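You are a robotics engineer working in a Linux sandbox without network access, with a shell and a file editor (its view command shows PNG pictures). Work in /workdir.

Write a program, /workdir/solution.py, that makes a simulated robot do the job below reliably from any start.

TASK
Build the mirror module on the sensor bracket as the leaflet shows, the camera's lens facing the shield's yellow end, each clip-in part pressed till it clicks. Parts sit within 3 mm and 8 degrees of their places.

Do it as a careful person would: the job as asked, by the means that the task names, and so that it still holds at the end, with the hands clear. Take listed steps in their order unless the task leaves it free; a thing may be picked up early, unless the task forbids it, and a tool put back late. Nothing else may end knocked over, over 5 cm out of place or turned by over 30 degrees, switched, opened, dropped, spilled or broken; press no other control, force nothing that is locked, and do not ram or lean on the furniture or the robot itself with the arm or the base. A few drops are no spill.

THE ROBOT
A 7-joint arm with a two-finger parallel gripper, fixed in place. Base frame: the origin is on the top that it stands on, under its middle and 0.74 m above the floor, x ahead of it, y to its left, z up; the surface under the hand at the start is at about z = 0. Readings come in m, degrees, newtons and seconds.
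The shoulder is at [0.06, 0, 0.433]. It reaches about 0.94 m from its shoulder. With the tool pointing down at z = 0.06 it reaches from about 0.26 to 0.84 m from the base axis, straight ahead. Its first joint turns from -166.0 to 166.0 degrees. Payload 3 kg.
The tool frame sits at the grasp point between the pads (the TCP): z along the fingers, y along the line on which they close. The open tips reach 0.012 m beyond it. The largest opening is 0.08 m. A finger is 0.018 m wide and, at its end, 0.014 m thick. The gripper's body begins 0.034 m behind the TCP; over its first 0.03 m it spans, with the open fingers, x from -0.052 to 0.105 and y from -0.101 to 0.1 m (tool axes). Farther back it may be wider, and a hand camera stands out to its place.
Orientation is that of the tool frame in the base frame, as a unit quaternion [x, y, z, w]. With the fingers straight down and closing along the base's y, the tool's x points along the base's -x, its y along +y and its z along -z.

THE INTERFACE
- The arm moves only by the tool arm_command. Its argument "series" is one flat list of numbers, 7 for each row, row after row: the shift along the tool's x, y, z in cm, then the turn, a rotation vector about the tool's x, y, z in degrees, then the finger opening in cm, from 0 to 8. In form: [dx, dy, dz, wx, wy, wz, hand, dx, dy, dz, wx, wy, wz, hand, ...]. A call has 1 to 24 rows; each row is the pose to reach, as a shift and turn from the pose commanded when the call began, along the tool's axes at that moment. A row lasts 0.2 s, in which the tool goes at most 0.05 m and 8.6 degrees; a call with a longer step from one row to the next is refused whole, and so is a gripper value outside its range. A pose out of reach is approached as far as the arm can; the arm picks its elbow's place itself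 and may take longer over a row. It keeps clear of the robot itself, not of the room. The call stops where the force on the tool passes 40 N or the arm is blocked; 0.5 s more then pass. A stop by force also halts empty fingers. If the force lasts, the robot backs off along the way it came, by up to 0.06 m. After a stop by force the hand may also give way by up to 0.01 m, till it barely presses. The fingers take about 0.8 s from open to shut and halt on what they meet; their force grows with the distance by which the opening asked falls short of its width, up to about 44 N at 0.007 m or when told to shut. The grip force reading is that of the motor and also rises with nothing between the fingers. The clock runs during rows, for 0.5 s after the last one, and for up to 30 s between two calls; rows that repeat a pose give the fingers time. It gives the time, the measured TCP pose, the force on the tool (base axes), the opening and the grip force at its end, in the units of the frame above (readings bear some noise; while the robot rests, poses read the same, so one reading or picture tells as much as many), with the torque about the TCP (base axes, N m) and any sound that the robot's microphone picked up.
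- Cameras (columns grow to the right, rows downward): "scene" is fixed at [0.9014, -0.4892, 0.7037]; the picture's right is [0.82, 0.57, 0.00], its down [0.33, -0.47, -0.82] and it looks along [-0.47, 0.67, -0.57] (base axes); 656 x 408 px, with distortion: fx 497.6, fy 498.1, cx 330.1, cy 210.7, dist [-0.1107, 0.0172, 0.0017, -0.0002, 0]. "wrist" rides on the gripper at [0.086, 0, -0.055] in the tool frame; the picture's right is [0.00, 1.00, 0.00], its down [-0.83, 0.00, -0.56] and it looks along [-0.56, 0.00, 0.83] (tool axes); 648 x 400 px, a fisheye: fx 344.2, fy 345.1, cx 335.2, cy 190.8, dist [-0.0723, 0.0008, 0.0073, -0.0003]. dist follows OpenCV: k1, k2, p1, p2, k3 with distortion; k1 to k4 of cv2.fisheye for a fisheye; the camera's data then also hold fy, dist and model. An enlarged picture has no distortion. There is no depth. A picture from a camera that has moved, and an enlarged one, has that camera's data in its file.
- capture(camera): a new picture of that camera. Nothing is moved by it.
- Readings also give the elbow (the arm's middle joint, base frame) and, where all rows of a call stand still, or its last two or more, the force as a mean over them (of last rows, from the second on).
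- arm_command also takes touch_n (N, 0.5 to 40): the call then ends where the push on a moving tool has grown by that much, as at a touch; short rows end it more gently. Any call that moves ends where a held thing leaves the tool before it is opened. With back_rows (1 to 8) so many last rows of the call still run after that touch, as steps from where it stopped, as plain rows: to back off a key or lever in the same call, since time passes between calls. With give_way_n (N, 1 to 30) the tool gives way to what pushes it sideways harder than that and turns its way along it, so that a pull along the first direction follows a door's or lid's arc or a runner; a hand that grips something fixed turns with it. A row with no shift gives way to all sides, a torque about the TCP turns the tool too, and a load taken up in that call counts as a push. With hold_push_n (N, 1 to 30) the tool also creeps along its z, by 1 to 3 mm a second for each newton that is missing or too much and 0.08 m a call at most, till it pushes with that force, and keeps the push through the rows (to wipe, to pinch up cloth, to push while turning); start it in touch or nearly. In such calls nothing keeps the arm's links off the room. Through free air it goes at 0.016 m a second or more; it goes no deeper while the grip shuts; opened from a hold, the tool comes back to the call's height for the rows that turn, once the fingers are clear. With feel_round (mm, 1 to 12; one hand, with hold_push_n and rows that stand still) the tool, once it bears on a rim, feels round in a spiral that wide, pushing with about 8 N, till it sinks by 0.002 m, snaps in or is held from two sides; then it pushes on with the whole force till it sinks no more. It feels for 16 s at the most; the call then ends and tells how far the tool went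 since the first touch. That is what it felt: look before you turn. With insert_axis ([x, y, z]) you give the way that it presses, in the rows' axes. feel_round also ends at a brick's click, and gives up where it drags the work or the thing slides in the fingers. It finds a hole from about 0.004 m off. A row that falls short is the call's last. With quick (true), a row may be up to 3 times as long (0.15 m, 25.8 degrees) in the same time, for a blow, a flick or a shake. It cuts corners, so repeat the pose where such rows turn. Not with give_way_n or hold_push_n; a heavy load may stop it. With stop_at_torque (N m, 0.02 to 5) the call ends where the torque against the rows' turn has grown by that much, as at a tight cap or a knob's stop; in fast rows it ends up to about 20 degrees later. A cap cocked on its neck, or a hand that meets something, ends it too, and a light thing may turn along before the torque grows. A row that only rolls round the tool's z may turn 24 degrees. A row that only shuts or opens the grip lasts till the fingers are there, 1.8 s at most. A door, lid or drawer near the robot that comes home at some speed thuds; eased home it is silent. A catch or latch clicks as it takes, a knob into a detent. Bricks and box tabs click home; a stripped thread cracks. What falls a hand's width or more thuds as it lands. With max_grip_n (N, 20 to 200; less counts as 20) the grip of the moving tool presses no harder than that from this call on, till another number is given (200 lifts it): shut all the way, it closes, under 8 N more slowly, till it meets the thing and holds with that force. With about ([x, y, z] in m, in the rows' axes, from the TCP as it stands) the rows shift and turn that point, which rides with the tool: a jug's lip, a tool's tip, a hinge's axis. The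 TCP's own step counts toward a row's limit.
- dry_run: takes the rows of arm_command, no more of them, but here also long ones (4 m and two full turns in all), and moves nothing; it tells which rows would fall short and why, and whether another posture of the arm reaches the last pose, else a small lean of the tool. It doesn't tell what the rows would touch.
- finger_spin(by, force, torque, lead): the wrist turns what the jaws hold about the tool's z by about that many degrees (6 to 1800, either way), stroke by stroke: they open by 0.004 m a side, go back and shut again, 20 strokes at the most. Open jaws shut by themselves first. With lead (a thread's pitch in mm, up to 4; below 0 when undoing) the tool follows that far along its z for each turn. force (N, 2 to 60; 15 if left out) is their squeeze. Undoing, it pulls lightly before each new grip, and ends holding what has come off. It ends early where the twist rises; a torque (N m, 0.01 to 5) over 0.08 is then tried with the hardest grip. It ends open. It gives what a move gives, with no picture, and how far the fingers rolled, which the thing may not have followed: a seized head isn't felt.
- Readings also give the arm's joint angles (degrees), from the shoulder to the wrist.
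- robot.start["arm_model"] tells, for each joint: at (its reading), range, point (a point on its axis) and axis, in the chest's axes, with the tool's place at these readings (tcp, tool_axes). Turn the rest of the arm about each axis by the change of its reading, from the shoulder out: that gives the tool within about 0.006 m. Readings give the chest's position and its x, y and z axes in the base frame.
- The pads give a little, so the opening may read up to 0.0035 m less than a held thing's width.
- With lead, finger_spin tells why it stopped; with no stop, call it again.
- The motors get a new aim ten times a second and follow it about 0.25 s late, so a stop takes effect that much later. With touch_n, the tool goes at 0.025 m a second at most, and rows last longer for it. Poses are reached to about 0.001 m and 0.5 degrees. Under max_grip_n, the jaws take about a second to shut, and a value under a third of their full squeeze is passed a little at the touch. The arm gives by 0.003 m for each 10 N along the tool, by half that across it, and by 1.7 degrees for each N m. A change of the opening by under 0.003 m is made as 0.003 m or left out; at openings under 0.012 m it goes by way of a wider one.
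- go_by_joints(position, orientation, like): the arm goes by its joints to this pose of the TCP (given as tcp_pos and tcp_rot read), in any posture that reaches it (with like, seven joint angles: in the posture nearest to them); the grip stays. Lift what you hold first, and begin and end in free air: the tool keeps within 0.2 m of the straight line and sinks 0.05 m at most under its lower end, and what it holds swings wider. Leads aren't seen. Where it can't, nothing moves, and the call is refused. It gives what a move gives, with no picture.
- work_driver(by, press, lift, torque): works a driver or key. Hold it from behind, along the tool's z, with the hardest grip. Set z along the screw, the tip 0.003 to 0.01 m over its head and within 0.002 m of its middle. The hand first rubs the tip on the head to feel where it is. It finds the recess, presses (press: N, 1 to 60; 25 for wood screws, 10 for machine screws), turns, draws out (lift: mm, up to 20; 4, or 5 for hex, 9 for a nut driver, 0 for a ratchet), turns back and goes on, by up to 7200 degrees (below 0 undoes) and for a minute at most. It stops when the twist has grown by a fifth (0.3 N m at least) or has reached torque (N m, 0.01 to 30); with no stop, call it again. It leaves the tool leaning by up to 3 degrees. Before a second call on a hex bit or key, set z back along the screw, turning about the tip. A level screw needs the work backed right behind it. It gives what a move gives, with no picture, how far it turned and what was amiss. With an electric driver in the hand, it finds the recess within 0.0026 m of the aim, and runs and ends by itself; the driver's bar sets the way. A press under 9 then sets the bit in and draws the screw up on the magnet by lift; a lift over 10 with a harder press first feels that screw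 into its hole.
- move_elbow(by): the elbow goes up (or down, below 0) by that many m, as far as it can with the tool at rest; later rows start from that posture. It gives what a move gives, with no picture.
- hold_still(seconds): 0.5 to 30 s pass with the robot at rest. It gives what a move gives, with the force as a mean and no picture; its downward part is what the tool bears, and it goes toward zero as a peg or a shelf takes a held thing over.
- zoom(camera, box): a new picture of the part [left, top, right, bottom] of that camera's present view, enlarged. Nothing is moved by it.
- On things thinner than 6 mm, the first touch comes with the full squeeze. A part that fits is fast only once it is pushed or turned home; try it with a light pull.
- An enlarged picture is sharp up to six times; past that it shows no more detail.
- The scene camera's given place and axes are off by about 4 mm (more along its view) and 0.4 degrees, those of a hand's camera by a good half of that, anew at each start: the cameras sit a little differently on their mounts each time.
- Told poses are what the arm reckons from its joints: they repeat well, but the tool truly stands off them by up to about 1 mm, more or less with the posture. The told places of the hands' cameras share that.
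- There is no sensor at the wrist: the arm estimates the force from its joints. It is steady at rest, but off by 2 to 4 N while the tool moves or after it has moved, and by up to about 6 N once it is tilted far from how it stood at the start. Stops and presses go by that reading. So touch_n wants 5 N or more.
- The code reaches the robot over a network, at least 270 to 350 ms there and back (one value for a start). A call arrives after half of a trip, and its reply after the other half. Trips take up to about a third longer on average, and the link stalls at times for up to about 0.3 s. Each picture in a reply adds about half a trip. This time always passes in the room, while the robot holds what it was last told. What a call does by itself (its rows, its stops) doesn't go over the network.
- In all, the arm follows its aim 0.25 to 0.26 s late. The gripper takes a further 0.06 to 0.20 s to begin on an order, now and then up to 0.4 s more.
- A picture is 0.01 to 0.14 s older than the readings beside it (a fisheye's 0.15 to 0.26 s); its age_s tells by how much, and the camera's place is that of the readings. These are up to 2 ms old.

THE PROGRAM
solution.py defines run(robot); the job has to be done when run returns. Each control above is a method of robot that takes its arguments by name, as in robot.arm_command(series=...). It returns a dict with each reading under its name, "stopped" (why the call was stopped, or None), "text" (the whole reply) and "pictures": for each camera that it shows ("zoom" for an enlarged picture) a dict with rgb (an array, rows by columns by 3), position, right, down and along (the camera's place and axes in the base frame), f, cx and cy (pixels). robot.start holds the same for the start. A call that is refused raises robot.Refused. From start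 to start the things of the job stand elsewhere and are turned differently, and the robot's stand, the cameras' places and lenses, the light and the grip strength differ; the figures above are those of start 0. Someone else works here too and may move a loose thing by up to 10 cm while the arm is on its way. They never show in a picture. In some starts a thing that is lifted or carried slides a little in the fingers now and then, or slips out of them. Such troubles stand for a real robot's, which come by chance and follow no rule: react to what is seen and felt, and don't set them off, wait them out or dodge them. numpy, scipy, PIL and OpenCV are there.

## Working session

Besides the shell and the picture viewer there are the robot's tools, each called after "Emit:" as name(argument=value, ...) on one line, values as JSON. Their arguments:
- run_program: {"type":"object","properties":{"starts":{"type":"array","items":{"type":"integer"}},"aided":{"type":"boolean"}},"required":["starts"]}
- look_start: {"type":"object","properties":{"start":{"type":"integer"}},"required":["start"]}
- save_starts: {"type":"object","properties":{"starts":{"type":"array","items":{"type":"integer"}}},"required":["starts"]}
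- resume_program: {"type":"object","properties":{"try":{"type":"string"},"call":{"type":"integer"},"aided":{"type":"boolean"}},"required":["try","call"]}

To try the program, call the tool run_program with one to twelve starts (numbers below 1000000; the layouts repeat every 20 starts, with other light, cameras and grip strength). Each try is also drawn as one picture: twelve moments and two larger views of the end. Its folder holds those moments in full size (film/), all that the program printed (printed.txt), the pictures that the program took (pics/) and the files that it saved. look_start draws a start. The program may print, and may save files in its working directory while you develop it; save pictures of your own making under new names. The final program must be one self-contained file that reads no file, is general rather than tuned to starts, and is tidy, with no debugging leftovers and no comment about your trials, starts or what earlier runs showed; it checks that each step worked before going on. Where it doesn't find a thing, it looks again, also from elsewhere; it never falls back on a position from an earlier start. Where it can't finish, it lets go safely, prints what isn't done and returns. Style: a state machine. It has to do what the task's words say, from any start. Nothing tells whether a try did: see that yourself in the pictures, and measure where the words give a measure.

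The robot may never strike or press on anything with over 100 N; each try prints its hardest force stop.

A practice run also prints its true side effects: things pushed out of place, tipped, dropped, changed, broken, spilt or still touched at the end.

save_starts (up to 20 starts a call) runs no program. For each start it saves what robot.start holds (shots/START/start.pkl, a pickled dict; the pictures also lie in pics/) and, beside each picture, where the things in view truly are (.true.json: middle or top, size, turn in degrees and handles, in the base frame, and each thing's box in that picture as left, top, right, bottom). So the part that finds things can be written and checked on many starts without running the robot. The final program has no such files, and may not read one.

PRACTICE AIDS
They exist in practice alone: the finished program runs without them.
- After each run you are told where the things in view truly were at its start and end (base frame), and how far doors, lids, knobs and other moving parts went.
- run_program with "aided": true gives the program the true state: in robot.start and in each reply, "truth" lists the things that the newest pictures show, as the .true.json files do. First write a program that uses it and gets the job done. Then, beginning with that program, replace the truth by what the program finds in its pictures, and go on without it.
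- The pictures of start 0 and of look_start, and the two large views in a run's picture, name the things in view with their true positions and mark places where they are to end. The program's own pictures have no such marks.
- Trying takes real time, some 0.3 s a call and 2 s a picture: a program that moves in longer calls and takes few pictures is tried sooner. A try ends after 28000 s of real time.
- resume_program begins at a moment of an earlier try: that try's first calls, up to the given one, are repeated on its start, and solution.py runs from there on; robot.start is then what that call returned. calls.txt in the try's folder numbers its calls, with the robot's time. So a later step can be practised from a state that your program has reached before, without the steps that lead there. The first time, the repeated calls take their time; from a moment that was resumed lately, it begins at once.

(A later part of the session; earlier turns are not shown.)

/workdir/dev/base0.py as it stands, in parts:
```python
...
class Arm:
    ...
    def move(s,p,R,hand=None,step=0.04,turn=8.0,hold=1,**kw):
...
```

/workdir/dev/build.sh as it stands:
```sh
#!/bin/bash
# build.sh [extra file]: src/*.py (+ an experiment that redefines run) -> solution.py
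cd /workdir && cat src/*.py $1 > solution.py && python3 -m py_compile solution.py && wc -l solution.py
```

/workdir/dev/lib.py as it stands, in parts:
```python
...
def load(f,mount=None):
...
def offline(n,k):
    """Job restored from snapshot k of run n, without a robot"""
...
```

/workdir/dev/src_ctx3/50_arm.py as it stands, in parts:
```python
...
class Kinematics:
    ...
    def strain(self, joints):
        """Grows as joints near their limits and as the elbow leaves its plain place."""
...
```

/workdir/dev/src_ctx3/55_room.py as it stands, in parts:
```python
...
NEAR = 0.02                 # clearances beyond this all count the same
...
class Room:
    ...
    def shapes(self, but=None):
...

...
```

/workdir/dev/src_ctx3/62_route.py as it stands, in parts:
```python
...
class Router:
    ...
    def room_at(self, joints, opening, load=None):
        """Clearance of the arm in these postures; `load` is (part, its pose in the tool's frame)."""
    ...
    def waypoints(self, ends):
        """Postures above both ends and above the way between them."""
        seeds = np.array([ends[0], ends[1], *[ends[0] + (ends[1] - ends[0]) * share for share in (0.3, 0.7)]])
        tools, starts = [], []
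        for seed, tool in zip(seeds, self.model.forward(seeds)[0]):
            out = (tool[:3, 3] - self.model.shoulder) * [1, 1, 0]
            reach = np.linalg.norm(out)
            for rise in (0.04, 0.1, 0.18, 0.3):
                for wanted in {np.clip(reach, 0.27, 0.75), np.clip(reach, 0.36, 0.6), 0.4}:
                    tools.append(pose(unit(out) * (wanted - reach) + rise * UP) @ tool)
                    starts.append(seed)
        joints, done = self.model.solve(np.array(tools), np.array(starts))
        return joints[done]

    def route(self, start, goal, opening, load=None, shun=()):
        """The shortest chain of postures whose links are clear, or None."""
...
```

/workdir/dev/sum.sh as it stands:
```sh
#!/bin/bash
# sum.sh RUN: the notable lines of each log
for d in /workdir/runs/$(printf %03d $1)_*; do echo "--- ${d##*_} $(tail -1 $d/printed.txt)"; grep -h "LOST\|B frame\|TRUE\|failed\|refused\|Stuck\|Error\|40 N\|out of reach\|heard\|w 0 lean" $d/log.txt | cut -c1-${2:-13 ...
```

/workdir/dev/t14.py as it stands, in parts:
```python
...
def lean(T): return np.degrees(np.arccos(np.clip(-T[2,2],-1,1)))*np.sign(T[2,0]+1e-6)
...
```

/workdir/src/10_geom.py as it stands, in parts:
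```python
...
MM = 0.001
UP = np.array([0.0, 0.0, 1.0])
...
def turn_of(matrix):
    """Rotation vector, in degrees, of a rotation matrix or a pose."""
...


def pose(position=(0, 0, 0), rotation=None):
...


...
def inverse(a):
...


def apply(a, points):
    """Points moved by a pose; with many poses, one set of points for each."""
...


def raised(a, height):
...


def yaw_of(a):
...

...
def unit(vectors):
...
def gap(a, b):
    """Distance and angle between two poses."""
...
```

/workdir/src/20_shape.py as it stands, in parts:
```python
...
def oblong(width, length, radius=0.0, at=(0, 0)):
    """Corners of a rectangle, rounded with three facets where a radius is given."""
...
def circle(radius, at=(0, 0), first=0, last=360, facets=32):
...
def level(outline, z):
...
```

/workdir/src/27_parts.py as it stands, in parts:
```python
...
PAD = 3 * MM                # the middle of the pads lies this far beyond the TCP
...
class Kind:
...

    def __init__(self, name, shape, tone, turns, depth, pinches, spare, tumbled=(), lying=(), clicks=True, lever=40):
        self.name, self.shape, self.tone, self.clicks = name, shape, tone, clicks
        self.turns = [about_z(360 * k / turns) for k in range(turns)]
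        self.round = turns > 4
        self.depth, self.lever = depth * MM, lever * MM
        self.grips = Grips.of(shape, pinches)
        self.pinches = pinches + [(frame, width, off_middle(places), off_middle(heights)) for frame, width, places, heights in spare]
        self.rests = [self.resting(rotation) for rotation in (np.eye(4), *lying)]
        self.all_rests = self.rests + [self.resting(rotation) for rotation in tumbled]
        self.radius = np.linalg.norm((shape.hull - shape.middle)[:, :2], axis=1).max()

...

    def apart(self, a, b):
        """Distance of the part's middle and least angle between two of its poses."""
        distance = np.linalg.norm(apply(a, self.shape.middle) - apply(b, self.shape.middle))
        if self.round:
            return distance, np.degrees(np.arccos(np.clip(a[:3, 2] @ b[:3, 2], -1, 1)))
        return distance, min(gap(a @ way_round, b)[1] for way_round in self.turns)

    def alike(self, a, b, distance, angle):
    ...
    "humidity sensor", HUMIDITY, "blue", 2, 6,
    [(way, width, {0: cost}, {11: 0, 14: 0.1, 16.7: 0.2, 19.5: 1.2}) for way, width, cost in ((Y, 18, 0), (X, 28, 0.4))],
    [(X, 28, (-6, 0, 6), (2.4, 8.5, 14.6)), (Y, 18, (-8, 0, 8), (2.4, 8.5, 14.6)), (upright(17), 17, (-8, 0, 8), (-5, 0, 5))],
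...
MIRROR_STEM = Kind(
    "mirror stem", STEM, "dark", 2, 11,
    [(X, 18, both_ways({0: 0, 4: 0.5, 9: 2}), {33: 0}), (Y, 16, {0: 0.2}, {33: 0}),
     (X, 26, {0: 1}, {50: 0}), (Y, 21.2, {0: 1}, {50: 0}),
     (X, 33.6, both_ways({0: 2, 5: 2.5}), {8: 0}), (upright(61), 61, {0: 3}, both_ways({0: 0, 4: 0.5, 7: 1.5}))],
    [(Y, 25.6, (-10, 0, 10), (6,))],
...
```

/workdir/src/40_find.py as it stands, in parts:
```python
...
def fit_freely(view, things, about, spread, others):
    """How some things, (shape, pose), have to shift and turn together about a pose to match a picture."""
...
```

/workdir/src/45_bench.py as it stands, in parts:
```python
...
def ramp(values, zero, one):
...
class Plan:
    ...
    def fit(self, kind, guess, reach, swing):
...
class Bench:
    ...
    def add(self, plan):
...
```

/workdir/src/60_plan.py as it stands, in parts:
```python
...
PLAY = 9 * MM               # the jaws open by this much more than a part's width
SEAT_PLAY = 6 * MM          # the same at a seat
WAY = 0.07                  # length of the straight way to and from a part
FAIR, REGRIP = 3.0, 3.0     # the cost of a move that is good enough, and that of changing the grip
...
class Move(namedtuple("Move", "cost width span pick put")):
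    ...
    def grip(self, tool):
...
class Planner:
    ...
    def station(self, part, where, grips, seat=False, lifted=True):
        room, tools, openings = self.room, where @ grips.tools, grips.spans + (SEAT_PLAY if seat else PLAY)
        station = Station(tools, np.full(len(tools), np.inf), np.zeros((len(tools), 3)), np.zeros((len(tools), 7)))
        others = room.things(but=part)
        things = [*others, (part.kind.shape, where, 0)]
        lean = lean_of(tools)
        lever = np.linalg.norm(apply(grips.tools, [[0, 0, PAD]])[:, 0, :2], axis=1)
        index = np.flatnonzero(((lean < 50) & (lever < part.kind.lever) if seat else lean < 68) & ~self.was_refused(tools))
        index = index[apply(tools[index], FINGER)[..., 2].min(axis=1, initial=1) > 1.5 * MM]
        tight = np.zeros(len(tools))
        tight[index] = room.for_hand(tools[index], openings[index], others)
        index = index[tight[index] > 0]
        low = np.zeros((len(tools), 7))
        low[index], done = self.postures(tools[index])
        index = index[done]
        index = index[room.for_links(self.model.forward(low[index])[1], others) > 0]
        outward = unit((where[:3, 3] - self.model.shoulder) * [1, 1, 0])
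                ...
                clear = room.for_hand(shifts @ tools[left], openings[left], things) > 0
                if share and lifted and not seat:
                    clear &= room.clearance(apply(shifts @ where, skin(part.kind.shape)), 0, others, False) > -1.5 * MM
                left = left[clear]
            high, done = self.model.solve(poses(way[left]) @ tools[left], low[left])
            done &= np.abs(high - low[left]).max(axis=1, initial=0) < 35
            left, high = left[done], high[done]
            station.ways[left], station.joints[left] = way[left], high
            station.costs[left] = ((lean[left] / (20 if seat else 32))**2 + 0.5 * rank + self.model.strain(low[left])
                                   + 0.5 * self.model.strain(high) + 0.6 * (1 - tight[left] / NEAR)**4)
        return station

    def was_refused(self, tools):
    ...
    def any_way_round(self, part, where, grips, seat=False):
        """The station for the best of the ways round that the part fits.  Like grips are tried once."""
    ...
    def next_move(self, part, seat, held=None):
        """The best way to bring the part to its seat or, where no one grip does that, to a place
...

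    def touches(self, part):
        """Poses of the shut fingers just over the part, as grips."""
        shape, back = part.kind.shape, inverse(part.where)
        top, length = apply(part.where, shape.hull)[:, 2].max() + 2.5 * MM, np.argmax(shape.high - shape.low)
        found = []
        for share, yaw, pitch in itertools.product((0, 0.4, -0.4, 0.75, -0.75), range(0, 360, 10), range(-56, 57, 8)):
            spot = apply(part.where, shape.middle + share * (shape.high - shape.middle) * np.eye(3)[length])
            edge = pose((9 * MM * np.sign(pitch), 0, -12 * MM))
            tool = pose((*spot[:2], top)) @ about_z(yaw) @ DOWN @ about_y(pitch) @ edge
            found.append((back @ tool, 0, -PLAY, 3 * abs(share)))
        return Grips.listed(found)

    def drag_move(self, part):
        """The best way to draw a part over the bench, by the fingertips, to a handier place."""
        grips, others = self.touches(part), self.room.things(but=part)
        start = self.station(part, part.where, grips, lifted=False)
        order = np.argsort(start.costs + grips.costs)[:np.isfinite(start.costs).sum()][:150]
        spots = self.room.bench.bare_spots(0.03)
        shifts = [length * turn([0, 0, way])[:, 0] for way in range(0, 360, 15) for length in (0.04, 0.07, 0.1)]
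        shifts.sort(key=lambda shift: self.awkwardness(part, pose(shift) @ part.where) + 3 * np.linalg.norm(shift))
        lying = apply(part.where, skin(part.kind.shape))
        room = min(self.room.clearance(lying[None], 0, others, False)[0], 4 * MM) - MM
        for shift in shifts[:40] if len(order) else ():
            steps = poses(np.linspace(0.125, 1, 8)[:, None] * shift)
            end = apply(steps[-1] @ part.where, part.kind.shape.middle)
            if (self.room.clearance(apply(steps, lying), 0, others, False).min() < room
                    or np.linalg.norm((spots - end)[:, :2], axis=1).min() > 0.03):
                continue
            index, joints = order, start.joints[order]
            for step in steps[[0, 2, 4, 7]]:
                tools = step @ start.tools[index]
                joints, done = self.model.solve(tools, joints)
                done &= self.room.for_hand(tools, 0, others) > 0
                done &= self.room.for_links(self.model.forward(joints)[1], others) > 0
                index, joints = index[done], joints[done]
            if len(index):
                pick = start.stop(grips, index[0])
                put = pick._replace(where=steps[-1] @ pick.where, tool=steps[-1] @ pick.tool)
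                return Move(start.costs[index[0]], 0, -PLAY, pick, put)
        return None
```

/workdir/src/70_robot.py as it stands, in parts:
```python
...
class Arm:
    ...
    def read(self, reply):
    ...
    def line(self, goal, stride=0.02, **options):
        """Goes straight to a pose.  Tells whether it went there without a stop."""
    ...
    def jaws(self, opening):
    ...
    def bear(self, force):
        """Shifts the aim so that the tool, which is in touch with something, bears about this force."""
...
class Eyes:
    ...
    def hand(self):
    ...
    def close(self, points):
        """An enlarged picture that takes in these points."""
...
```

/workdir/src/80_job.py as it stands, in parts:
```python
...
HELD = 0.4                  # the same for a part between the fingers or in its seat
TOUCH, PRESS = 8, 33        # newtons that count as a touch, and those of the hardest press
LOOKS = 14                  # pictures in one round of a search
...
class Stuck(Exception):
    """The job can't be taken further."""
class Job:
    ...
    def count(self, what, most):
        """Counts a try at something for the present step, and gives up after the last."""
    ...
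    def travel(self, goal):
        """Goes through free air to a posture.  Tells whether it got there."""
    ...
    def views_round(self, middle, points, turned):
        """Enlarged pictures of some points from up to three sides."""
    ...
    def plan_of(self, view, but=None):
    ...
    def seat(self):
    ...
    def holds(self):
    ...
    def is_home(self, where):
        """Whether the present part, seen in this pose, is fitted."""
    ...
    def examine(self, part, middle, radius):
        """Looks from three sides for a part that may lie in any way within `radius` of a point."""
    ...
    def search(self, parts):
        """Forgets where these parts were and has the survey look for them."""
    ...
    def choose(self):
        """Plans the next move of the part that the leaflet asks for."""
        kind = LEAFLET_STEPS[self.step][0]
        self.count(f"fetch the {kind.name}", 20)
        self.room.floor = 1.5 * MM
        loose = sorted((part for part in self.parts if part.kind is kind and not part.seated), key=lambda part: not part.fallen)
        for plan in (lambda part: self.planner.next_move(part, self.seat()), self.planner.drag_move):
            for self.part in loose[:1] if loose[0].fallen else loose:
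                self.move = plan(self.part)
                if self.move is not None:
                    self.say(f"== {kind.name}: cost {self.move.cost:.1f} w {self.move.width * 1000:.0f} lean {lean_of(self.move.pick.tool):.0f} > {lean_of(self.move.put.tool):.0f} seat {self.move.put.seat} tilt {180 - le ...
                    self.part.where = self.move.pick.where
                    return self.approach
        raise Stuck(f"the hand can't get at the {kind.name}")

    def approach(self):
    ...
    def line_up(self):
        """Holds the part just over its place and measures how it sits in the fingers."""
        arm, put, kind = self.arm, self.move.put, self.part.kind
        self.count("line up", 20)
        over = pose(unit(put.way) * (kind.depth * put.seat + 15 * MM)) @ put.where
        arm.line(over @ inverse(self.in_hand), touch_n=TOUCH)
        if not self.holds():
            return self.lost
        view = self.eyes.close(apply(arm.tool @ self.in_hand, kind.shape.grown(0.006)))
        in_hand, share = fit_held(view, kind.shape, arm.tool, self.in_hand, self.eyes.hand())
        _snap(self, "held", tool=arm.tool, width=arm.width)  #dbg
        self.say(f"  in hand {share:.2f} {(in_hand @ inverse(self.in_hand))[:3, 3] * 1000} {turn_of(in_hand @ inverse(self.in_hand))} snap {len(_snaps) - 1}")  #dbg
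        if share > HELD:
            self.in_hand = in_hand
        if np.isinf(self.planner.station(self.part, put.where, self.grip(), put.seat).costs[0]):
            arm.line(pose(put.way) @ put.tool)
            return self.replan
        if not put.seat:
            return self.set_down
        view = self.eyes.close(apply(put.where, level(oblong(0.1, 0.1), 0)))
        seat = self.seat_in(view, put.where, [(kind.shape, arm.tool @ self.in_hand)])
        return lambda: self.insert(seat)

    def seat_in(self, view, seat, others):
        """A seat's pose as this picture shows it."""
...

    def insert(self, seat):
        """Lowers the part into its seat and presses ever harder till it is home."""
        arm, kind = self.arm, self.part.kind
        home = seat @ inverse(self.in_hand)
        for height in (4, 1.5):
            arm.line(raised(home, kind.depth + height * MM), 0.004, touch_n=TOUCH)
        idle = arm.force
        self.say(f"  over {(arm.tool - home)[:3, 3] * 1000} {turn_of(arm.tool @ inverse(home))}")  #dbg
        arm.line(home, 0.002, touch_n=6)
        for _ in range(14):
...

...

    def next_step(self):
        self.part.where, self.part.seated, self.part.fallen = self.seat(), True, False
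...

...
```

View /workdir/pics/m.png

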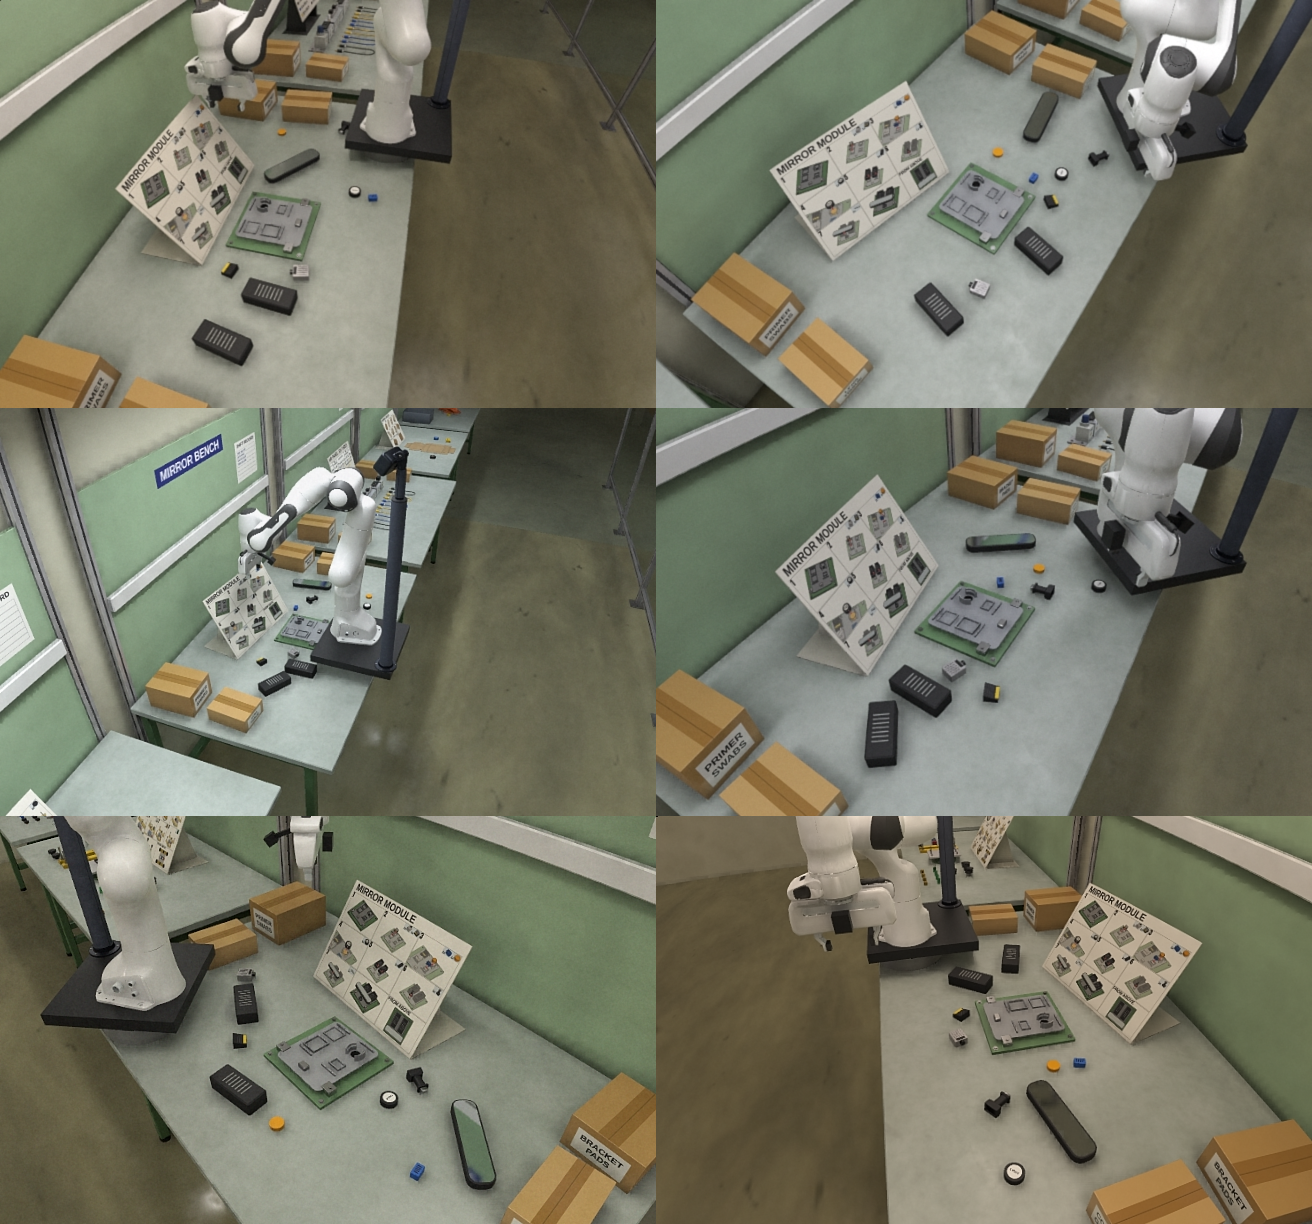

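```bash
cd /workdir && cat > dev/t28.py <<'E'
exec(open('/workdir/dev/lib.py').read())
import time
job,s=offline('23.15',18)
part=[p for p in job.parts if p.kind is MIRROR_STEM][0]
print(part.where, job.room.bracket)
P=job.planner
for h in (0.135,0.115,0.095,0.08,0.0):
    CARTON_HEIGHT=h
    st=P.any_way_round(part,part.where,part.kind.grips)
    g=P.touches(part); d=P.station(part,part.where,g,lifted=False)
    m=P.next_move(part,job.seat()); dm=P.drag_move(part)
    print(h,np.isfinite(st.costs).sum(),st.costs.min(),np.isfinite(d.costs).sum(),d.costs.min(),m and m.cost,dm and (dm.cost,(dm.put.where-dm.pick.where)[:2,3]))
    for mv in (m,dm):
        if mv: print('   route',job.router.route(job.arm.joints,mv.pick.joints,mv.span+PLAY) is not None, job.router.room_at(mv.pick.joints[None],mv.span+PLAY), mv.pick.tool[:3,2], mv.pick.tool[:3,1], mv.pick.way, mv.pick.joints)
E
OMP_NUM_THREADS=1 python3 dev/t28.py
```

```text
[[ 0.23   0.051  0.972 -0.071]
 [ 0.973 -0.012 -0.23  -0.162]
 [ 0.     0.999 -0.052  0.014]
 [ 0.     0.     0.     1.   ]] [[-1.    -0.002  0.     0.46 ]
 [ 0.002 -1.     0.    -0.275]
 [ 0.     0.     1.     0.   ]
 [ 0.     0.     0.     1.   ]]
0.135 0 inf 2 2.3395404838336544 None (np.float64(3.3632869925146687), array([ 0.071, -0.071]))
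   route False [0.005] [-0.372  0.644 -0.669] [0.866 0.5   0.   ] [0.   0.   0.07] [-85.255  19.862  -9.631 161.653 -32.395  45.151  -2.832]
0.115 0 inf 3 1.5673679623602026 None (np.float64(2.661161190464015), array([ 0.071, -0.071]))
   route True [0.018] [-0.181  0.498 -0.848] [-0.94  -0.342 -0.   ] [0.   0.   0.07] [ -89.794   13.198  -16.069  170.077  -33.041   27.666 -182.885]
0.095 0 inf 8 1.456660043060401 None (np.float64(1.456660043060401), array([ 0.071, -0.071]))
   route True [0.02] [-0.092  0.522 -0.848] [-0.985 -0.174 -0.   ] [ 0.006 -0.037  0.059] [ -98.188   17.431   -5.738  163.3    -21.478   30.742 -182.57 ]
0.08 0 inf 8 1.398993637264885 None (np.float64(1.8452756592003883), array([ 0.071, -0.071]))
   route True [0.02] [-0.181  0.498 -0.848] [-0.94  -0.342 -0.   ] [ 0.013 -0.035  0.059] [ -94.824   17.225   -8.791  164.387  -30.818   29.419 -182.836]
0.0 6 2.1092787092002556 111 1.2900026931056952 13.158803092849958 (np.float64(1.5689566721843642), array([ 0.05 , -0.087]))
   route True [0.02] [ 0.116  0.66  -0.742] [ 0.972 -0.23  -0.052] [-0.008 -0.046  0.052] [-109.153   29.247   -2.782  150.118  -10.002   42.484    2.303]
   route True [0.02] [ 0.112  0.633 -0.766] [-0.985  0.174 -0.   ] [-0.008 -0.044  0.054] [-110.287   23.094   -2.254  153.862  -10.657   42.821 -182.237]
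```

```bash
cd /workdir && ls runs/023_start15 runs/023_start15/pics | head -30; grep -rl carton runs shots --include=*.json --include=*.txt | head; python3 - <<'E'
import glob,json,collections
c=collections.Counter()
for f in glob.glob('/workdir/runs/*/pics/*.true.json')+glob.glob('/workdir/shots/*/pics/*.true.json'):
    for t in (lambda j: j if isinstance(j,list) else j.get('things',[]))(json.load(open(f))):
        if 'carton' in t['name']: c[f.split('/')[3].split('_')[-1],t['name'],tuple(t['size']),tuple(t['centre'])]+=1
for k,v in sorted(c.items()): print(k,v)
E
```

```text
runs/023_start15:
calls.txt
film
film.png
log.txt
pics
printed.txt
snaps.pk
solution.py
told.pk

runs/023_start15/pics:
000_scene.json
000_scene.png
000_wrist.json
000_wrist.png
002_scene.json
002_scene.png
007_wrist.json
007_wrist.png
011_zoom.json
011_zoom.png
015_zoom.json
015_zoom.png
020_zoom.json
020_zoom.png
024_wrist.json
024_wrist.png
025_zoom.json
025_zoom.png
runs/004_start0/printed.txt
shots/15/pics/000_wrist.true.json
shots/15/pics/000_scene.true.json
('15', 'bracket pad carton', (0.16, 0.19, 0.09), (-0.12, -0.58, 0.045)) 2
```

```bash
cd /workdir && (OMP_NUM_THREADS=1 python3 dev/t14.py 16 18 > /tmp/a.txt 2>&1 & OMP_NUM_THREADS=1 python3 dev/t14.py 17 19 > /tmp/b.txt 2>&1; wait); cat /tmp/a.txt /tmp/b.txt; python3 - <<'E'
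exec(open('/workdir/dev/lib.py').read())
L=pickle.load(open('/workdir/dev/layouts.pk','rb'))
for s,(B,th) in L.items():
    R=inverse(B); print(s,R[:2,3].round(3),round(yaw_of(R)), 'button r', np.linalg.norm(apply(B,[0,-.072,0])[:2]-[.06,0]).round(3))
E
```

```text
16: came [15.2 -12>-12 w50 o4 1s] [9.4 42>42 w36 o10 1s] | shie [1.6 -6>-6 w36 o3 0s] | sens [5.1 -18>-18 w28 o0 0s] | lens [2.0 0>0 w32 o0 0s] | sens [1.7 0>0 w40 o0 1s] | cove [4.2 30>30 w56 o15 2s] | cove | stem [13.5 -33>60 w18 o4 2s] [7.6 36>36 w18 o9 2s] | head DRAG(0.0 lean 0 [-20.     34.641] 3s) DRAG(0.0 lean 0 [-20.     34.641] 3s) DRAG(0.0 lean 0 [-20.     34.641] 3s) DRAG(0.0 lean 0 [-20.     34.641] 4s) DRAG(0.0 lean 0 [40.  0.] 4s) DRAG(0.0 lean 0 [40.  0.] 3s) |  29s
18: came [2.9 18>18 w36 o0 0s] | shie [2.7 -12>-12 w36 o3 0s] | sens | lens [1.7 6>6 w32 o0 0s] | sens | cove | cove [3.5 24>24 w56 o0 3s] | stem [6.3 -27>66 w18 o4 2s] | head [6.8 -24>-24 w56 o78 2s] |  9s
17: came | shie | sens | lens | sens | cove | cove DRAG(1.4 lean -32 [-86.603 -50.   ] 1s) | stem [10.7 33>33 w18 o4 3s] [5.8 51>-42 w18 o4 2s] | head |  11s
19: came | shie | sens | lens | sens [3.1 24>24 w40 o0 1s] | cove | cove | stem [5.9 -33>60 w18 o4 1s] | head |  4s
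0 [-0.44 -0.27] 1 button r 0.429
1 [-0.433 -0.26 ] 45 button r 0.417
2 [-0.341 -0.273] 45 button r 0.339
3 [-0.441 -0.273] 0 button r 0.431
4 [-0.438 -0.278] 45 button r 0.428
5 [-0.439 -0.278] 0 button r 0.431
6 [-0.449 -0.268] 0 button r 0.436
7 [-0.429 -0.267] 0 button r 0.418
8 [-0.445 -0.275] 0 button r 0.436
9 [-0.446 -0.267] 1 button r 0.432
10 [-0.436 -0.269] 0 button r 0.424
11 [-0.439 -0.269] 0 button r 0.427
12 [-0.442 -0.285] 90 button r 0.468
13 [ 0.461 -0.267] 135 button r 0.445
14 [-0.442 -0.276] 90 button r 0.465
15 [ 0.456 -0.272] -180 button r 0.444
16 [-0.039 -0.277] 90 button r 0.15
17 [ 0.568 -0.27 ] 135 button r 0.548
18 [-0.449 -0.28 ] 45 button r 0.439
19 [-0.441 -0.269] 0 button r 0.429
```

```bash
cd /workdir && cp -r src dev/src_ctx5 && python3 - <<'E'
import re
def sub(f,a,b,n=1):
    s=open(f).read(); assert s.count(a)==n,(f,a,s.count(a)); open(f,'w').write(s.replace(a,b))
# parts
f='src/27_parts.py'
sub(f,"{11: 0, 14: 0.1, 16.7: 0.2, 19.5: 1.2}","{11: 0, 14: 0.1, 17.7: 0.3, 19.5: 1.2}")
sub(f,"clicks=True, lever=40):","clicks=True, lever=20):")
sub(f,'''    def apart(self, a, b):''','''    def askew(self, tools):
        """Which of these poses of the tool hold the part too far off its middle to press it home."""
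        return np.linalg.norm(apply(tools, [[0, 0, PAD]])[..., 0, :2], axis=-1) > self.lever

    def apart(self, a, b):''')
# planner
f='src/60_plan.py'
sub(f,'''        lever = np.linalg.norm(apply(grips.tools, [[0, 0, PAD]])[:, 0, :2], axis=1)
        index = np.flatnonzero(((lean < 50) & (lever < part.kind.lever) if seat else lean < 68) & ~self.was_refused(tools))
''','''        bother = (lean / 20)**2 + 3 * REGRIP * part.kind.askew(grips.tools) if seat else (lean / 32)**2
        index = np.flatnonzero((lean < (50 if seat else 68)) & ~self.was_refused(tools))
''')
sub(f,'''            station.costs[left] = ((lean[left] / (20 if seat else 32))**2 + 0.5 * rank + self.model.strain(low[left])
                                   + 0.5 * self.model.strain(high) + 0.6 * (1 - tight[left] / NEAR)**4)
''','''            station.costs[left] = (bother[left] + 0.5 * rank + self.model.strain(low[left]) + 0.5 * self.model.strain(high)
                                   + 0.6 * (1 - tight[left] / NEAR)**4 + 2 * ramp(tight[left], MM, 0))
''')
sub(f,'''    def touches(self, part):
        """Poses of the shut fingers just over the part, as grips."""''','''    def touches(self, part, shares):
        """Poses of the shut fingers just over the part, as grips, these shares of the way to its ends."""''')
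sub(f,"itertools.product((0, 0.4, -0.4, 0.75, -0.75), range(0, 360, 10)","itertools.product(shares, range(0, 360, 10)")
sub(f,"grips, others = self.touches(part), self","grips, others = self.touches(part, (0, 0.4, -0.4, 0.75, -0.75)), self")
sub(f,'''    def drag_move(self, part):''','''    def press_stop(self, part):
        """The best way to set the fingertips on the part's middle, or None."""
        grips = self.touches(part, [0])
        station = self.station(part, part.where, grips, lifted=False)
        return station.stop(grips, np.argmin(station.costs)) if np.isfinite(station.costs).any() else None

    def drag_move(self, part):''')
# router
f='src/62_route.py'
sub(f,'''            for rise in (0.04, 0.1, 0.18, 0.3):
                for wanted in {np.clip(reach, 0.27, 0.75), np.clip(reach, 0.36, 0.6), 0.4}:
                    tools.append(pose(unit(out) * (wanted - reach) + rise * UP) @ tool)
                    starts.append(seed)
''','''            for rise in (0.04, 0.1, 0.18, 0.3):
                for wanted in {reach, np.clip(reach, 0.27, 0.75), np.clip(reach, 0.36, 0.6), 0.4}:
                    tools.append(pose(unit(out) * (wanted - reach) + rise * UP) @ tool)
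                    starts.append(seed)
''')
# job
f='src/80_job.py'
s=open(f).read()
a=s.index("    def insert(self, seat):"); b=s.index("    def next_step(self):")
s=s[:a]+'''    def bear_down(self, home, hardest):
        """Lowers the tool towards a pose and presses ever harder, till the part is home or goes no
        further.  Tells whether the part has entered its seat."""
        arm, kind, idle = self.arm, self.part.kind, self.arm.force
        arm.line(home, 0.002, touch_n=6)
        for _ in range(14):
            push, height = (arm.force - idle)[2], (arm.tool - home)[2, 3]
            self.say(f"  press {(arm.tool - home)[:3, 3] * 1000} {arm.force - idle} {arm.clicks}")  #dbg
            entered = height < kind.depth - MM
            if ((arm.clicks > 0 if kind.clicks else height < MM) or push > (hardest if entered else TOUCH)
                    or self.in_hand is not None and not self.holds()):
                break
            arm.bear(idle + min(max(push, 6) + 7, hardest + 2) * UP)
        arm.bear(idle + 2 * UP)
        return entered or arm.clicks > 0

    def insert(self, seat):
        """Lowers the part into its seat and, if it is held near its middle, presses it home."""
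        arm, kind = self.arm, self.part.kind
        home = seat @ inverse(self.in_hand)
        for height in (4, 1.5):
            arm.line(raised(home, kind.depth + height * MM), 0.004, touch_n=TOUCH)
        self.say(f"  over {(arm.tool - home)[:3, 3] * 1000} {turn_of(arm.tool @ inverse(home))}")  #dbg
        entered = self.bear_down(home, 4 if kind.askew(inverse(self.in_hand)) else PRESS)
        if not self.holds():
            return self.lost
        if entered:
            return self.let_go
        arm.line(raised(home, kind.depth + 10 * MM))
        return self.line_up if self.count("set the part in", 9) % 3 else self.put_aside

    def let_go(self):
        self.arm.jaws(self.move.span + SEAT_PLAY)
        self.part.where, self.in_hand = self.move.put.where, None
        self.arm.line(raised(self.arm.tool, WAY))
        return self.check_seat

    def check_seat(self):
        """Sees whether the part is home, lies loose in its seat or is somewhere else."""
        part, kind, seat = self.part, self.part.kind, self.move.put.where
        view = self.eyes.close(np.vstack([apply(seat, kind.shape.hull), apply(seat, level(oblong(0.1, 0.1), 0))]))
        seat, others = self.seat_in(view, seat, [(kind.shape, seat)]), self.room.shapes(part) + self.eyes.hand()
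        heights = (0,) if self.arm.clicks > 0 else np.arange(0, kind.depth, 2.5 * MM)
        where, share = max((fit_freely(view, [(kind.shape, raised(seat, height))], raised(seat, height), (0.5, 0.5, 3, 2, 2, 1), others)
                            for height in heights), key=lambda fit: fit[1])
        self.say(f"  check {share:.2f} {(where - seat)[:3, 3] * 1000} {turn_of(inverse(seat) @ where)}")  #dbg
        if share > HELD and self.is_home(where):
            return self.next_step
        if share > HELD and kind.alike(where, seat, kind.depth, 6) and self.count("press the part home", 9) % 3:
            part.where = where
            return self.press_on
        part.fallen = True
        return lambda: self.examine(part, apply(seat, kind.shape.middle), 0.02)

    def press_on(self):
        """Presses a part that lies loose in its seat with the shut fingertips."""
        arm, part = self.arm, self.part
        stop = self.planner.press_stop(part)
        if stop is None:
            return self.check_seat
        above = pose(stop.way) @ stop.tool
        arm.jaws(0)
        if self.travel(stop.joints) and arm.line(above) and arm.line(stop.tool, touch_n=TOUCH):
            self.bear_down(raised(stop.tool, (self.seat() - part.where)[2, 3] - HOVER), PRESS)
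            arm.line(stop.tool)
            arm.line(above)
        else:
            self.planner.refused.append(stop.tool)
        return self.check_seat

'''+s[b:]
s=s.replace("TOUCH, PRESS = 8, 33 ","TOUCH, PRESS = 8, 31 ")
s=s.replace('''        raise Stuck(f"the hand can't get at the {kind.name}")
''','''        return self.look_around

    def look_around(self):
        """Takes a closer look at a part that the hand can't get at, and at what stands round it."""
        middle = apply(self.part.where, self.part.kind.shape.middle)
        turned = 40 * self.count(f"get at the {self.part.kind.name}", 3)
        self.room.floor = CARTON_HEIGHT
        for view in self.views_round(middle, level(circle(0.2, middle[:2], facets=8), 0), turned):
            self.room.bench.add(self.plan_of(view))
        self.planner.refused.clear()
        return self.search([part for part in self.parts if not part.seated and gap(part.where, self.part.where)[0] < 0.2])
''')
s=s.replace('''        if np.isinf(self.planner.station(self.part, put.where, self.grip(), put.seat).costs[0]):''','''        if np.isinf(self.planner.station(self.part, raised(put.where, 0.5 * MM), self.grip(), put.seat).costs[0]):''')
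open(f,'w').write(s)
sub('src/60_plan.py',"[:, 2].max() + 2.5 * MM, np","[:, 2].max() + HOVER, np")
sub('src/60_plan.py',"WAY = 0.07 ","HOVER = 2.5 * MM            # fingertips stop this far over a part before they feel for it\nWAY = 0.07 ")
E
sed -i 's/g=P.touches(part)/g=P.touches(part,(0,.4,-.4,.75,-.75))/; s/for h in .*/for h in (0.135,):/' dev/t28.py; OMP_NUM_THREADS=1 python3 dev/t28.py;  OMP_NUM_THREADS=1 python3 dev/t14.py 16
```

```text
[[ 0.23   0.051  0.972 -0.071]
 [ 0.973 -0.012 -0.23  -0.162]
 [ 0.     0.999 -0.052  0.014]
 [ 0.     0.     0.     1.   ]] [[-1.    -0.002  0.     0.46 ]
 [ 0.002 -1.     0.    -0.275]
 [ 0.     0.     1.     0.   ]
 [ 0.     0.     0.     1.   ]]
0.135 0 inf 2 2.3395404838336544 None (np.float64(4.252616008723317), array([ 0.071, -0.071]))
   route True [0.005] [-0.372  0.644 -0.669] [0.866 0.5   0.   ] [0.   0.   0.07] [-85.255  19.862  -9.631 161.653 -32.395  45.151  -2.832]
16: came [15.6 -12>-12 w50 o4 1s] [9.8 42>42 w36 o10 1s] [3.9 24>24 w36 o0 1s] | shie [1.8 0>0 w36 o3 0s] | sens [5.1 -18>-18 w28 o0 1s] | lens [2.5 6>6 w32 o0 0s] | sens [1.8 0>0 w40 o0 1s] | cove [4.2 30>30 w56 o15 2s] | cove | stem [13.5 -33>60 w18 o4 2s] [7.6 36>36 w18 o9 2s] | head [21.3 42>42 w56 o78 1s] |  11s
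```

```bash
cd /workdir && sed -i 's/push > (hardest if entered else TOUCH)/push > (hardest if entered else min(hardest, TOUCH))/' src/80_job.py && dev/build.sh dev/log.py
```

```text
2371 solution.py
```

Emit:
run_program(starts=[16,15,17,18,19], aided=true)

```text
start 16: the program ran to its end; ended at 682 s after 344 calls; force stops 0; side effects: none; picture: runs/024_start16/film.png
truly, at the start (base frame, m): sensor lens middle [0.078, -0.428, 0.006], turned -49.0 degrees; glare shield middle [0.371, 0.227, 0.011], turned 62.0 degrees; lane camera middle [0.259, 0.132, 0.011], turned 69.0 degrees; light sensor middle [0.061, -0.336, 0.008], turned -164.0 degrees; humidity sensor middle [0.391, -0.2, 0.009], turned 97.0 degrees; sensor cover middle [0.19, 0.219, 0.018], turned -89.0 degrees; sensor cover middle [0.256, 0.341, 0.018], turned -33.0 degrees; mirror stem middle [0.338, -0.299, 0.012], turned -32.0 degrees; mirror head middle [0.393, -0.423, 0.013], turned 8.0 degrees; leaflet middle [0.545, 0.024, 0.133], turned -98.0 degrees
truly, at the end (base frame, m): sensor cover middle [0.3, 0.003, 0.04], turned -90.0 degrees; sensor cover middle [0.3, -0.083, 0.04], turned -90.0 degrees; mirror stem middle [0.203, -0.04, 0.053], turned -90.0 degrees; mirror head middle [0.203, -0.04, 0.087], turned -90.0 degrees; leaflet middle [0.545, 0.024, 0.133], turned -98.0 degrees
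The mirror module is built.
step 9

start 15: the program ran to its end; ended at 548 s after 270 calls; force stops 0; side effects: none; picture: runs/024_start15/film.png
truly, at the start (base frame, m): sensor lens middle [0.025, -0.393, 0.006], turned 136.0 degrees; glare shield middle [0.645, -0.342, 0.011], turned -11.0 degrees; lane camera middle [0.612, -0.158, 0.011], turned -166.0 degrees; light sensor middle [0.282, -0.069, 0.008], turned -87.0 degrees; humidity sensor middle [0.295, -0.009, 0.009], turned 107.0 degrees; sensor cover middle [0.699, -0.211, 0.018], turned -4.0 degrees; sensor cover middle [0.838, -0.279, 0.018], turned 170.0 degrees; mirror stem middle [-0.042, -0.168, 0.012], turned 77.0 degrees; mirror head middle [0.21, -0.295, 0.013], turned -38.0 degrees; leaflet middle [0.436, -0.523, 0.133], turned -180.0 degrees; bracket pad carton middle [-0.12, -0.58, 0.045], turned 177.0 degrees
truly, at the end (base frame, m): sensor cover middle [0.503, -0.3, 0.04], turned 0.0 degrees; sensor cover middle [0.417, -0.3, 0.04], turned 0.0 degrees; mirror stem middle [-0.042, -0.168, 0.012], turned 77.0 degrees; mirror head middle [0.21, -0.295, 0.013], turned -38.0 degrees; cotton glove carton middle [-0.12, -0.33, 0.038], turned -175.0 degrees
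Not fitted: mirror stem, mirror head (too many tries to get at the mirror stem).
step 7

start 17: the program ran to its end; ended at 618 s after 303 calls; force stops 0; side effects: none; picture: runs/024_start17/film.png
truly, at the start (base frame, m): sensor lens middle [0.504, 0.024, 0.006], turned 7.0 degrees; glare shield middle [0.396, 0.229, 0.011], turned -83.0 degrees; lane camera middle [0.65, 0.447, 0.011], turned -126.0 degrees; light sensor middle [0.339, 0.142, 0.008], turned -127.0 degrees; humidity sensor middle [0.424, 0.14, 0.009], turned -134.0 degrees; sensor cover middle [0.474, 0.377, 0.018], turned 32.0 degrees; sensor cover middle [0.758, 0.485, 0.018], turned -150.0 degrees; mirror stem middle [0.208, 0.107, 0.012], turned -76.0 degrees; mirror head middle [0.34, -0.083, 0.013], turned -125.0 degrees
truly, at the end (base frame, m): sensor cover middle [0.639, 0.214, 0.04], turned 45.0 degrees; sensor cover middle [0.578, 0.153, 0.04], turned -135.0 degrees; mirror head middle [0.54, 0.252, 0.087], turned -135.0 degrees; leaflet middle [0.889, 0.096, 0.133], turned -148.0 degrees
The mirror module is built.
step 9

start 18: the program ran to its end; ended at 667 s after 316 calls; force stops 0; side effects: none; picture: runs/024_start18/film.png
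truly, at the start (base frame, m): sensor lens middle [0.418, -0.323, 0.006], turned 100.0 degrees; glare shield middle [0.282, -0.078, 0.011], turned 103.0 degrees; lane camera middle [0.236, 0.202, 0.011], turned -89.0 degrees; light sensor middle [0.651, -0.236, 0.008], turned -140.0 degrees; humidity sensor middle [0.708, -0.415, 0.009], turned 60.0 degrees; sensor cover middle [0.318, -0.243, 0.018], turned -125.0 degrees; sensor cover middle [0.266, 0.062, 0.018], turned -163.0 degrees; mirror stem middle [0.718, -0.18, 0.012], turned 24.0 degrees; mirror head middle [0.819, -0.34, 0.013], turned 96.0 degrees; leaflet middle [0.638, 0.123, 0.133], turned -50.0 degrees
truly, at the end (base frame, m): sensor cover middle [0.554, -0.129, 0.04], turned -45.0 degrees; sensor cover middle [0.493, -0.069, 0.04], turned -45.0 degrees; mirror stem middle [0.455, -0.168, 0.053], turned 135.0 degrees; mirror head middle [0.455, -0.168, 0.087], turned 135.0 degrees; leaflet middle [0.638, 0.123, 0.133], turned -50.0 degrees
The mirror module is built.
step 9

start 19: the program ran to its end; ended at 537 s after 266 calls; force stops 0; side effects: none; picture: runs/024_start19/film.png
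truly, at the start (base frame, m): sensor lens middle [0.625, 0.297, 0.006], turned -127.0 degrees; glare shield middle [0.382, 0.115, 0.011], turned -54.0 degrees; lane camera middle [0.482, 0.091, 0.011], turned -74.0 degrees; light sensor middle [0.873, 0.129, 0.008], turned 42.0 degrees; humidity sensor middle [0.631, 0.362, 0.009], turned -108.0 degrees; sensor cover middle [0.232, 0.171, 0.018], turned -38.0 degrees; sensor cover middle [0.136, 0.327, 0.018], turned -108.0 degrees; mirror stem middle [0.706, 0.142, 0.012], turned -144.0 degrees; mirror head middle [0.779, 0.253, 0.013], turned 12.0 degrees
truly, at the end (base frame, m): sensor cover middle [0.397, 0.3, 0.04], turned 0.0 degrees; sensor cover middle [0.483, 0.3, 0.04], turned -180.0 degrees; mirror head middle [0.44, 0.203, 0.087], turned -180.0 degrees; leaflet middle [0.368, 0.564, 0.133], turned 14.0 degrees
The mirror module is built.
step 9
```

```bash
cd /workdir && dev/sum.sh 24; echo; sed -n '/mirror stem: cost/,$p' runs/024_start15/log.txt | cut -c1-170 | head -50; echo; tail -45 runs/024_start16/log.txt | cut -c1-150
```

```text
--- start15 step 7
 385 == sensor cover: cost 0.6 w 0 lean 24 > 24 seat False tilt 0 > 0
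    raise Stuck(f"too many tries to {what}")
<run_path>.Stuck: too many tries to get at the mirror stem
--- start16 step 9
 383   grasp failed None (np.float64(0.0002476580350361962), np.float64(0.44235559796815505))
--- start17 step 9
 365 == sensor cover: cost 1.4 w 0 lean 32 > 32 seat False tilt 0 > 0
--- start18 step 9
 324   grasp failed None (np.float64(0.00027904765821313085), np.float64(0.3435357685114471))
--- start19 step 9


 502   in hand 0.91 [ 0.83  0.   -0.04] [-0.   -0.11  0.03] snap 19
 502   seat 0.93 [-0.   -0.1  -0.15] [ 0.    0.05 -0.04]
 507   over [0.25 0.2  8.33] [0.25 0.36 0.23]
 509   press [ 0.55 -0.3   1.73] [-1.4 -0.8 -1.3] 0
 511   press [ 0.45 -0.    0.43] [-4.  -2.7  5.8] 1
 517   seat 0.89 [ 0.03 -0.17  0.01] [ 0.1   0.14 -0.07]
 517   check 0.86 [0.1  0.02 0.17] [0.03 0.03 0.17]
 517 -- snap 20 call 265
 517 == mirror stem: cost 14.0 w 18 lean 33 > 60 seat False tilt 93 > 0
 528   look [0.74, 0.18, 0.22, 0.15] 0.74
 528     moved [0.2  0.31 0.22] 0.1
 537   grasp off [0.18 0.16 0.08] width 17.2
 550   in hand 0.93 [-0.18 -0.02 -0.25] [-0.14  0.15 -0.13] snap 21
 555   set down [ 1.1  -0.32 -0.43] [-2.3 -3.6 -0.2]
 559 -- snap 22 call 283
 559 == mirror stem: cost 8.1 w 26 lean 42 > 42 seat True tilt 0 > 0
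 564   look [0.86, 0.4, 0.86, 0.37] 0.86
 564     moved [1.02 0.01 0.03] 0.3
 573   grasp off [-0.44 -0.14 -0.44] width 25.2
 585   in hand 0.83 [0.52 0.04 0.33] [-0.13  0.02  0.12] snap 23
 585   seat 0.57 [ 0.15 -0.27  0.17] [-0.01 -0.01  0.02]
 590   over [ 0.34  0.07 12.51] [ 0.14 -0.13 -0.23]
 592   press [ 0.24 -0.03  1.21] [0.3 0.8 1.3] 0
 594   press [ 0.64 -0.03  1.01] [-0.8  0.8 13.5] 0
 596   press [ 0.24  0.07 -0.09] [-2.2  1.  17.5] 1
 602   seat 0.67 [ 0.14 -0.3   0.45] [0.03 0.01 0.02]
 602   check 0.65 [-0.54 -0.02 -0.  ] [0.68 0.   0.24]
 602 -- snap 24 call 305
 602 == mirror head: cost 21.5 w 56 lean 42 > 42 seat True tilt 0 > 0
 612   look [0.93, 0.0, 0.93, 0.0] 0.93
 612     moved [ 0.28 -0.23  0.18] 0.0
 620   grasp off [-0.19  0.05  0.38] width 55.9
 632   in hand 0.73 [ 0.75 -0.03 -0.38] [-0.05  0.12  0.01] snap 25
 632   seat 0.90 [ 0.05 -0.37  0.26] [ 0.03 -0.02 -0.03]
 638   over [ 0.39 -0.64 10.54] [-0.24  0.01  0.19]
 640   press [-0.31 -0.04  6.54] [2.2 0.5 1.6] 0
 642   press [-0.01 -0.14  5.94] [1.3 2.8 4.2] 0
 647   seat 0.88 [-0.22 -0.3   0.29] [ 0.05  0.02 -0.  ]
 647   check 0.78 [0.07 0.06 6.45] [-0.09 -0.61 -0.01]
 666   press [0.14 0.35 4.57] [ 0.9 -0.6 -1.2] 0
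 668   press [ 1.04 -0.15  3.27] [ 0.1 -0.7 10.8] 0
 670   press [ 1.34 -0.35  2.37] [-0.6  0.7 14.8] 0
 672   press [ 0.14  0.05 -1.03] [-0.7 -0.3  9.7] 1
 679   seat 0.69 [-0.16 -0.06  0.05] [ 0.   -0.25 -0.04]
 679   check 0.75 [ 0.16 -0.01  0.46] [ 0.41 -0.17  0.  ]
```

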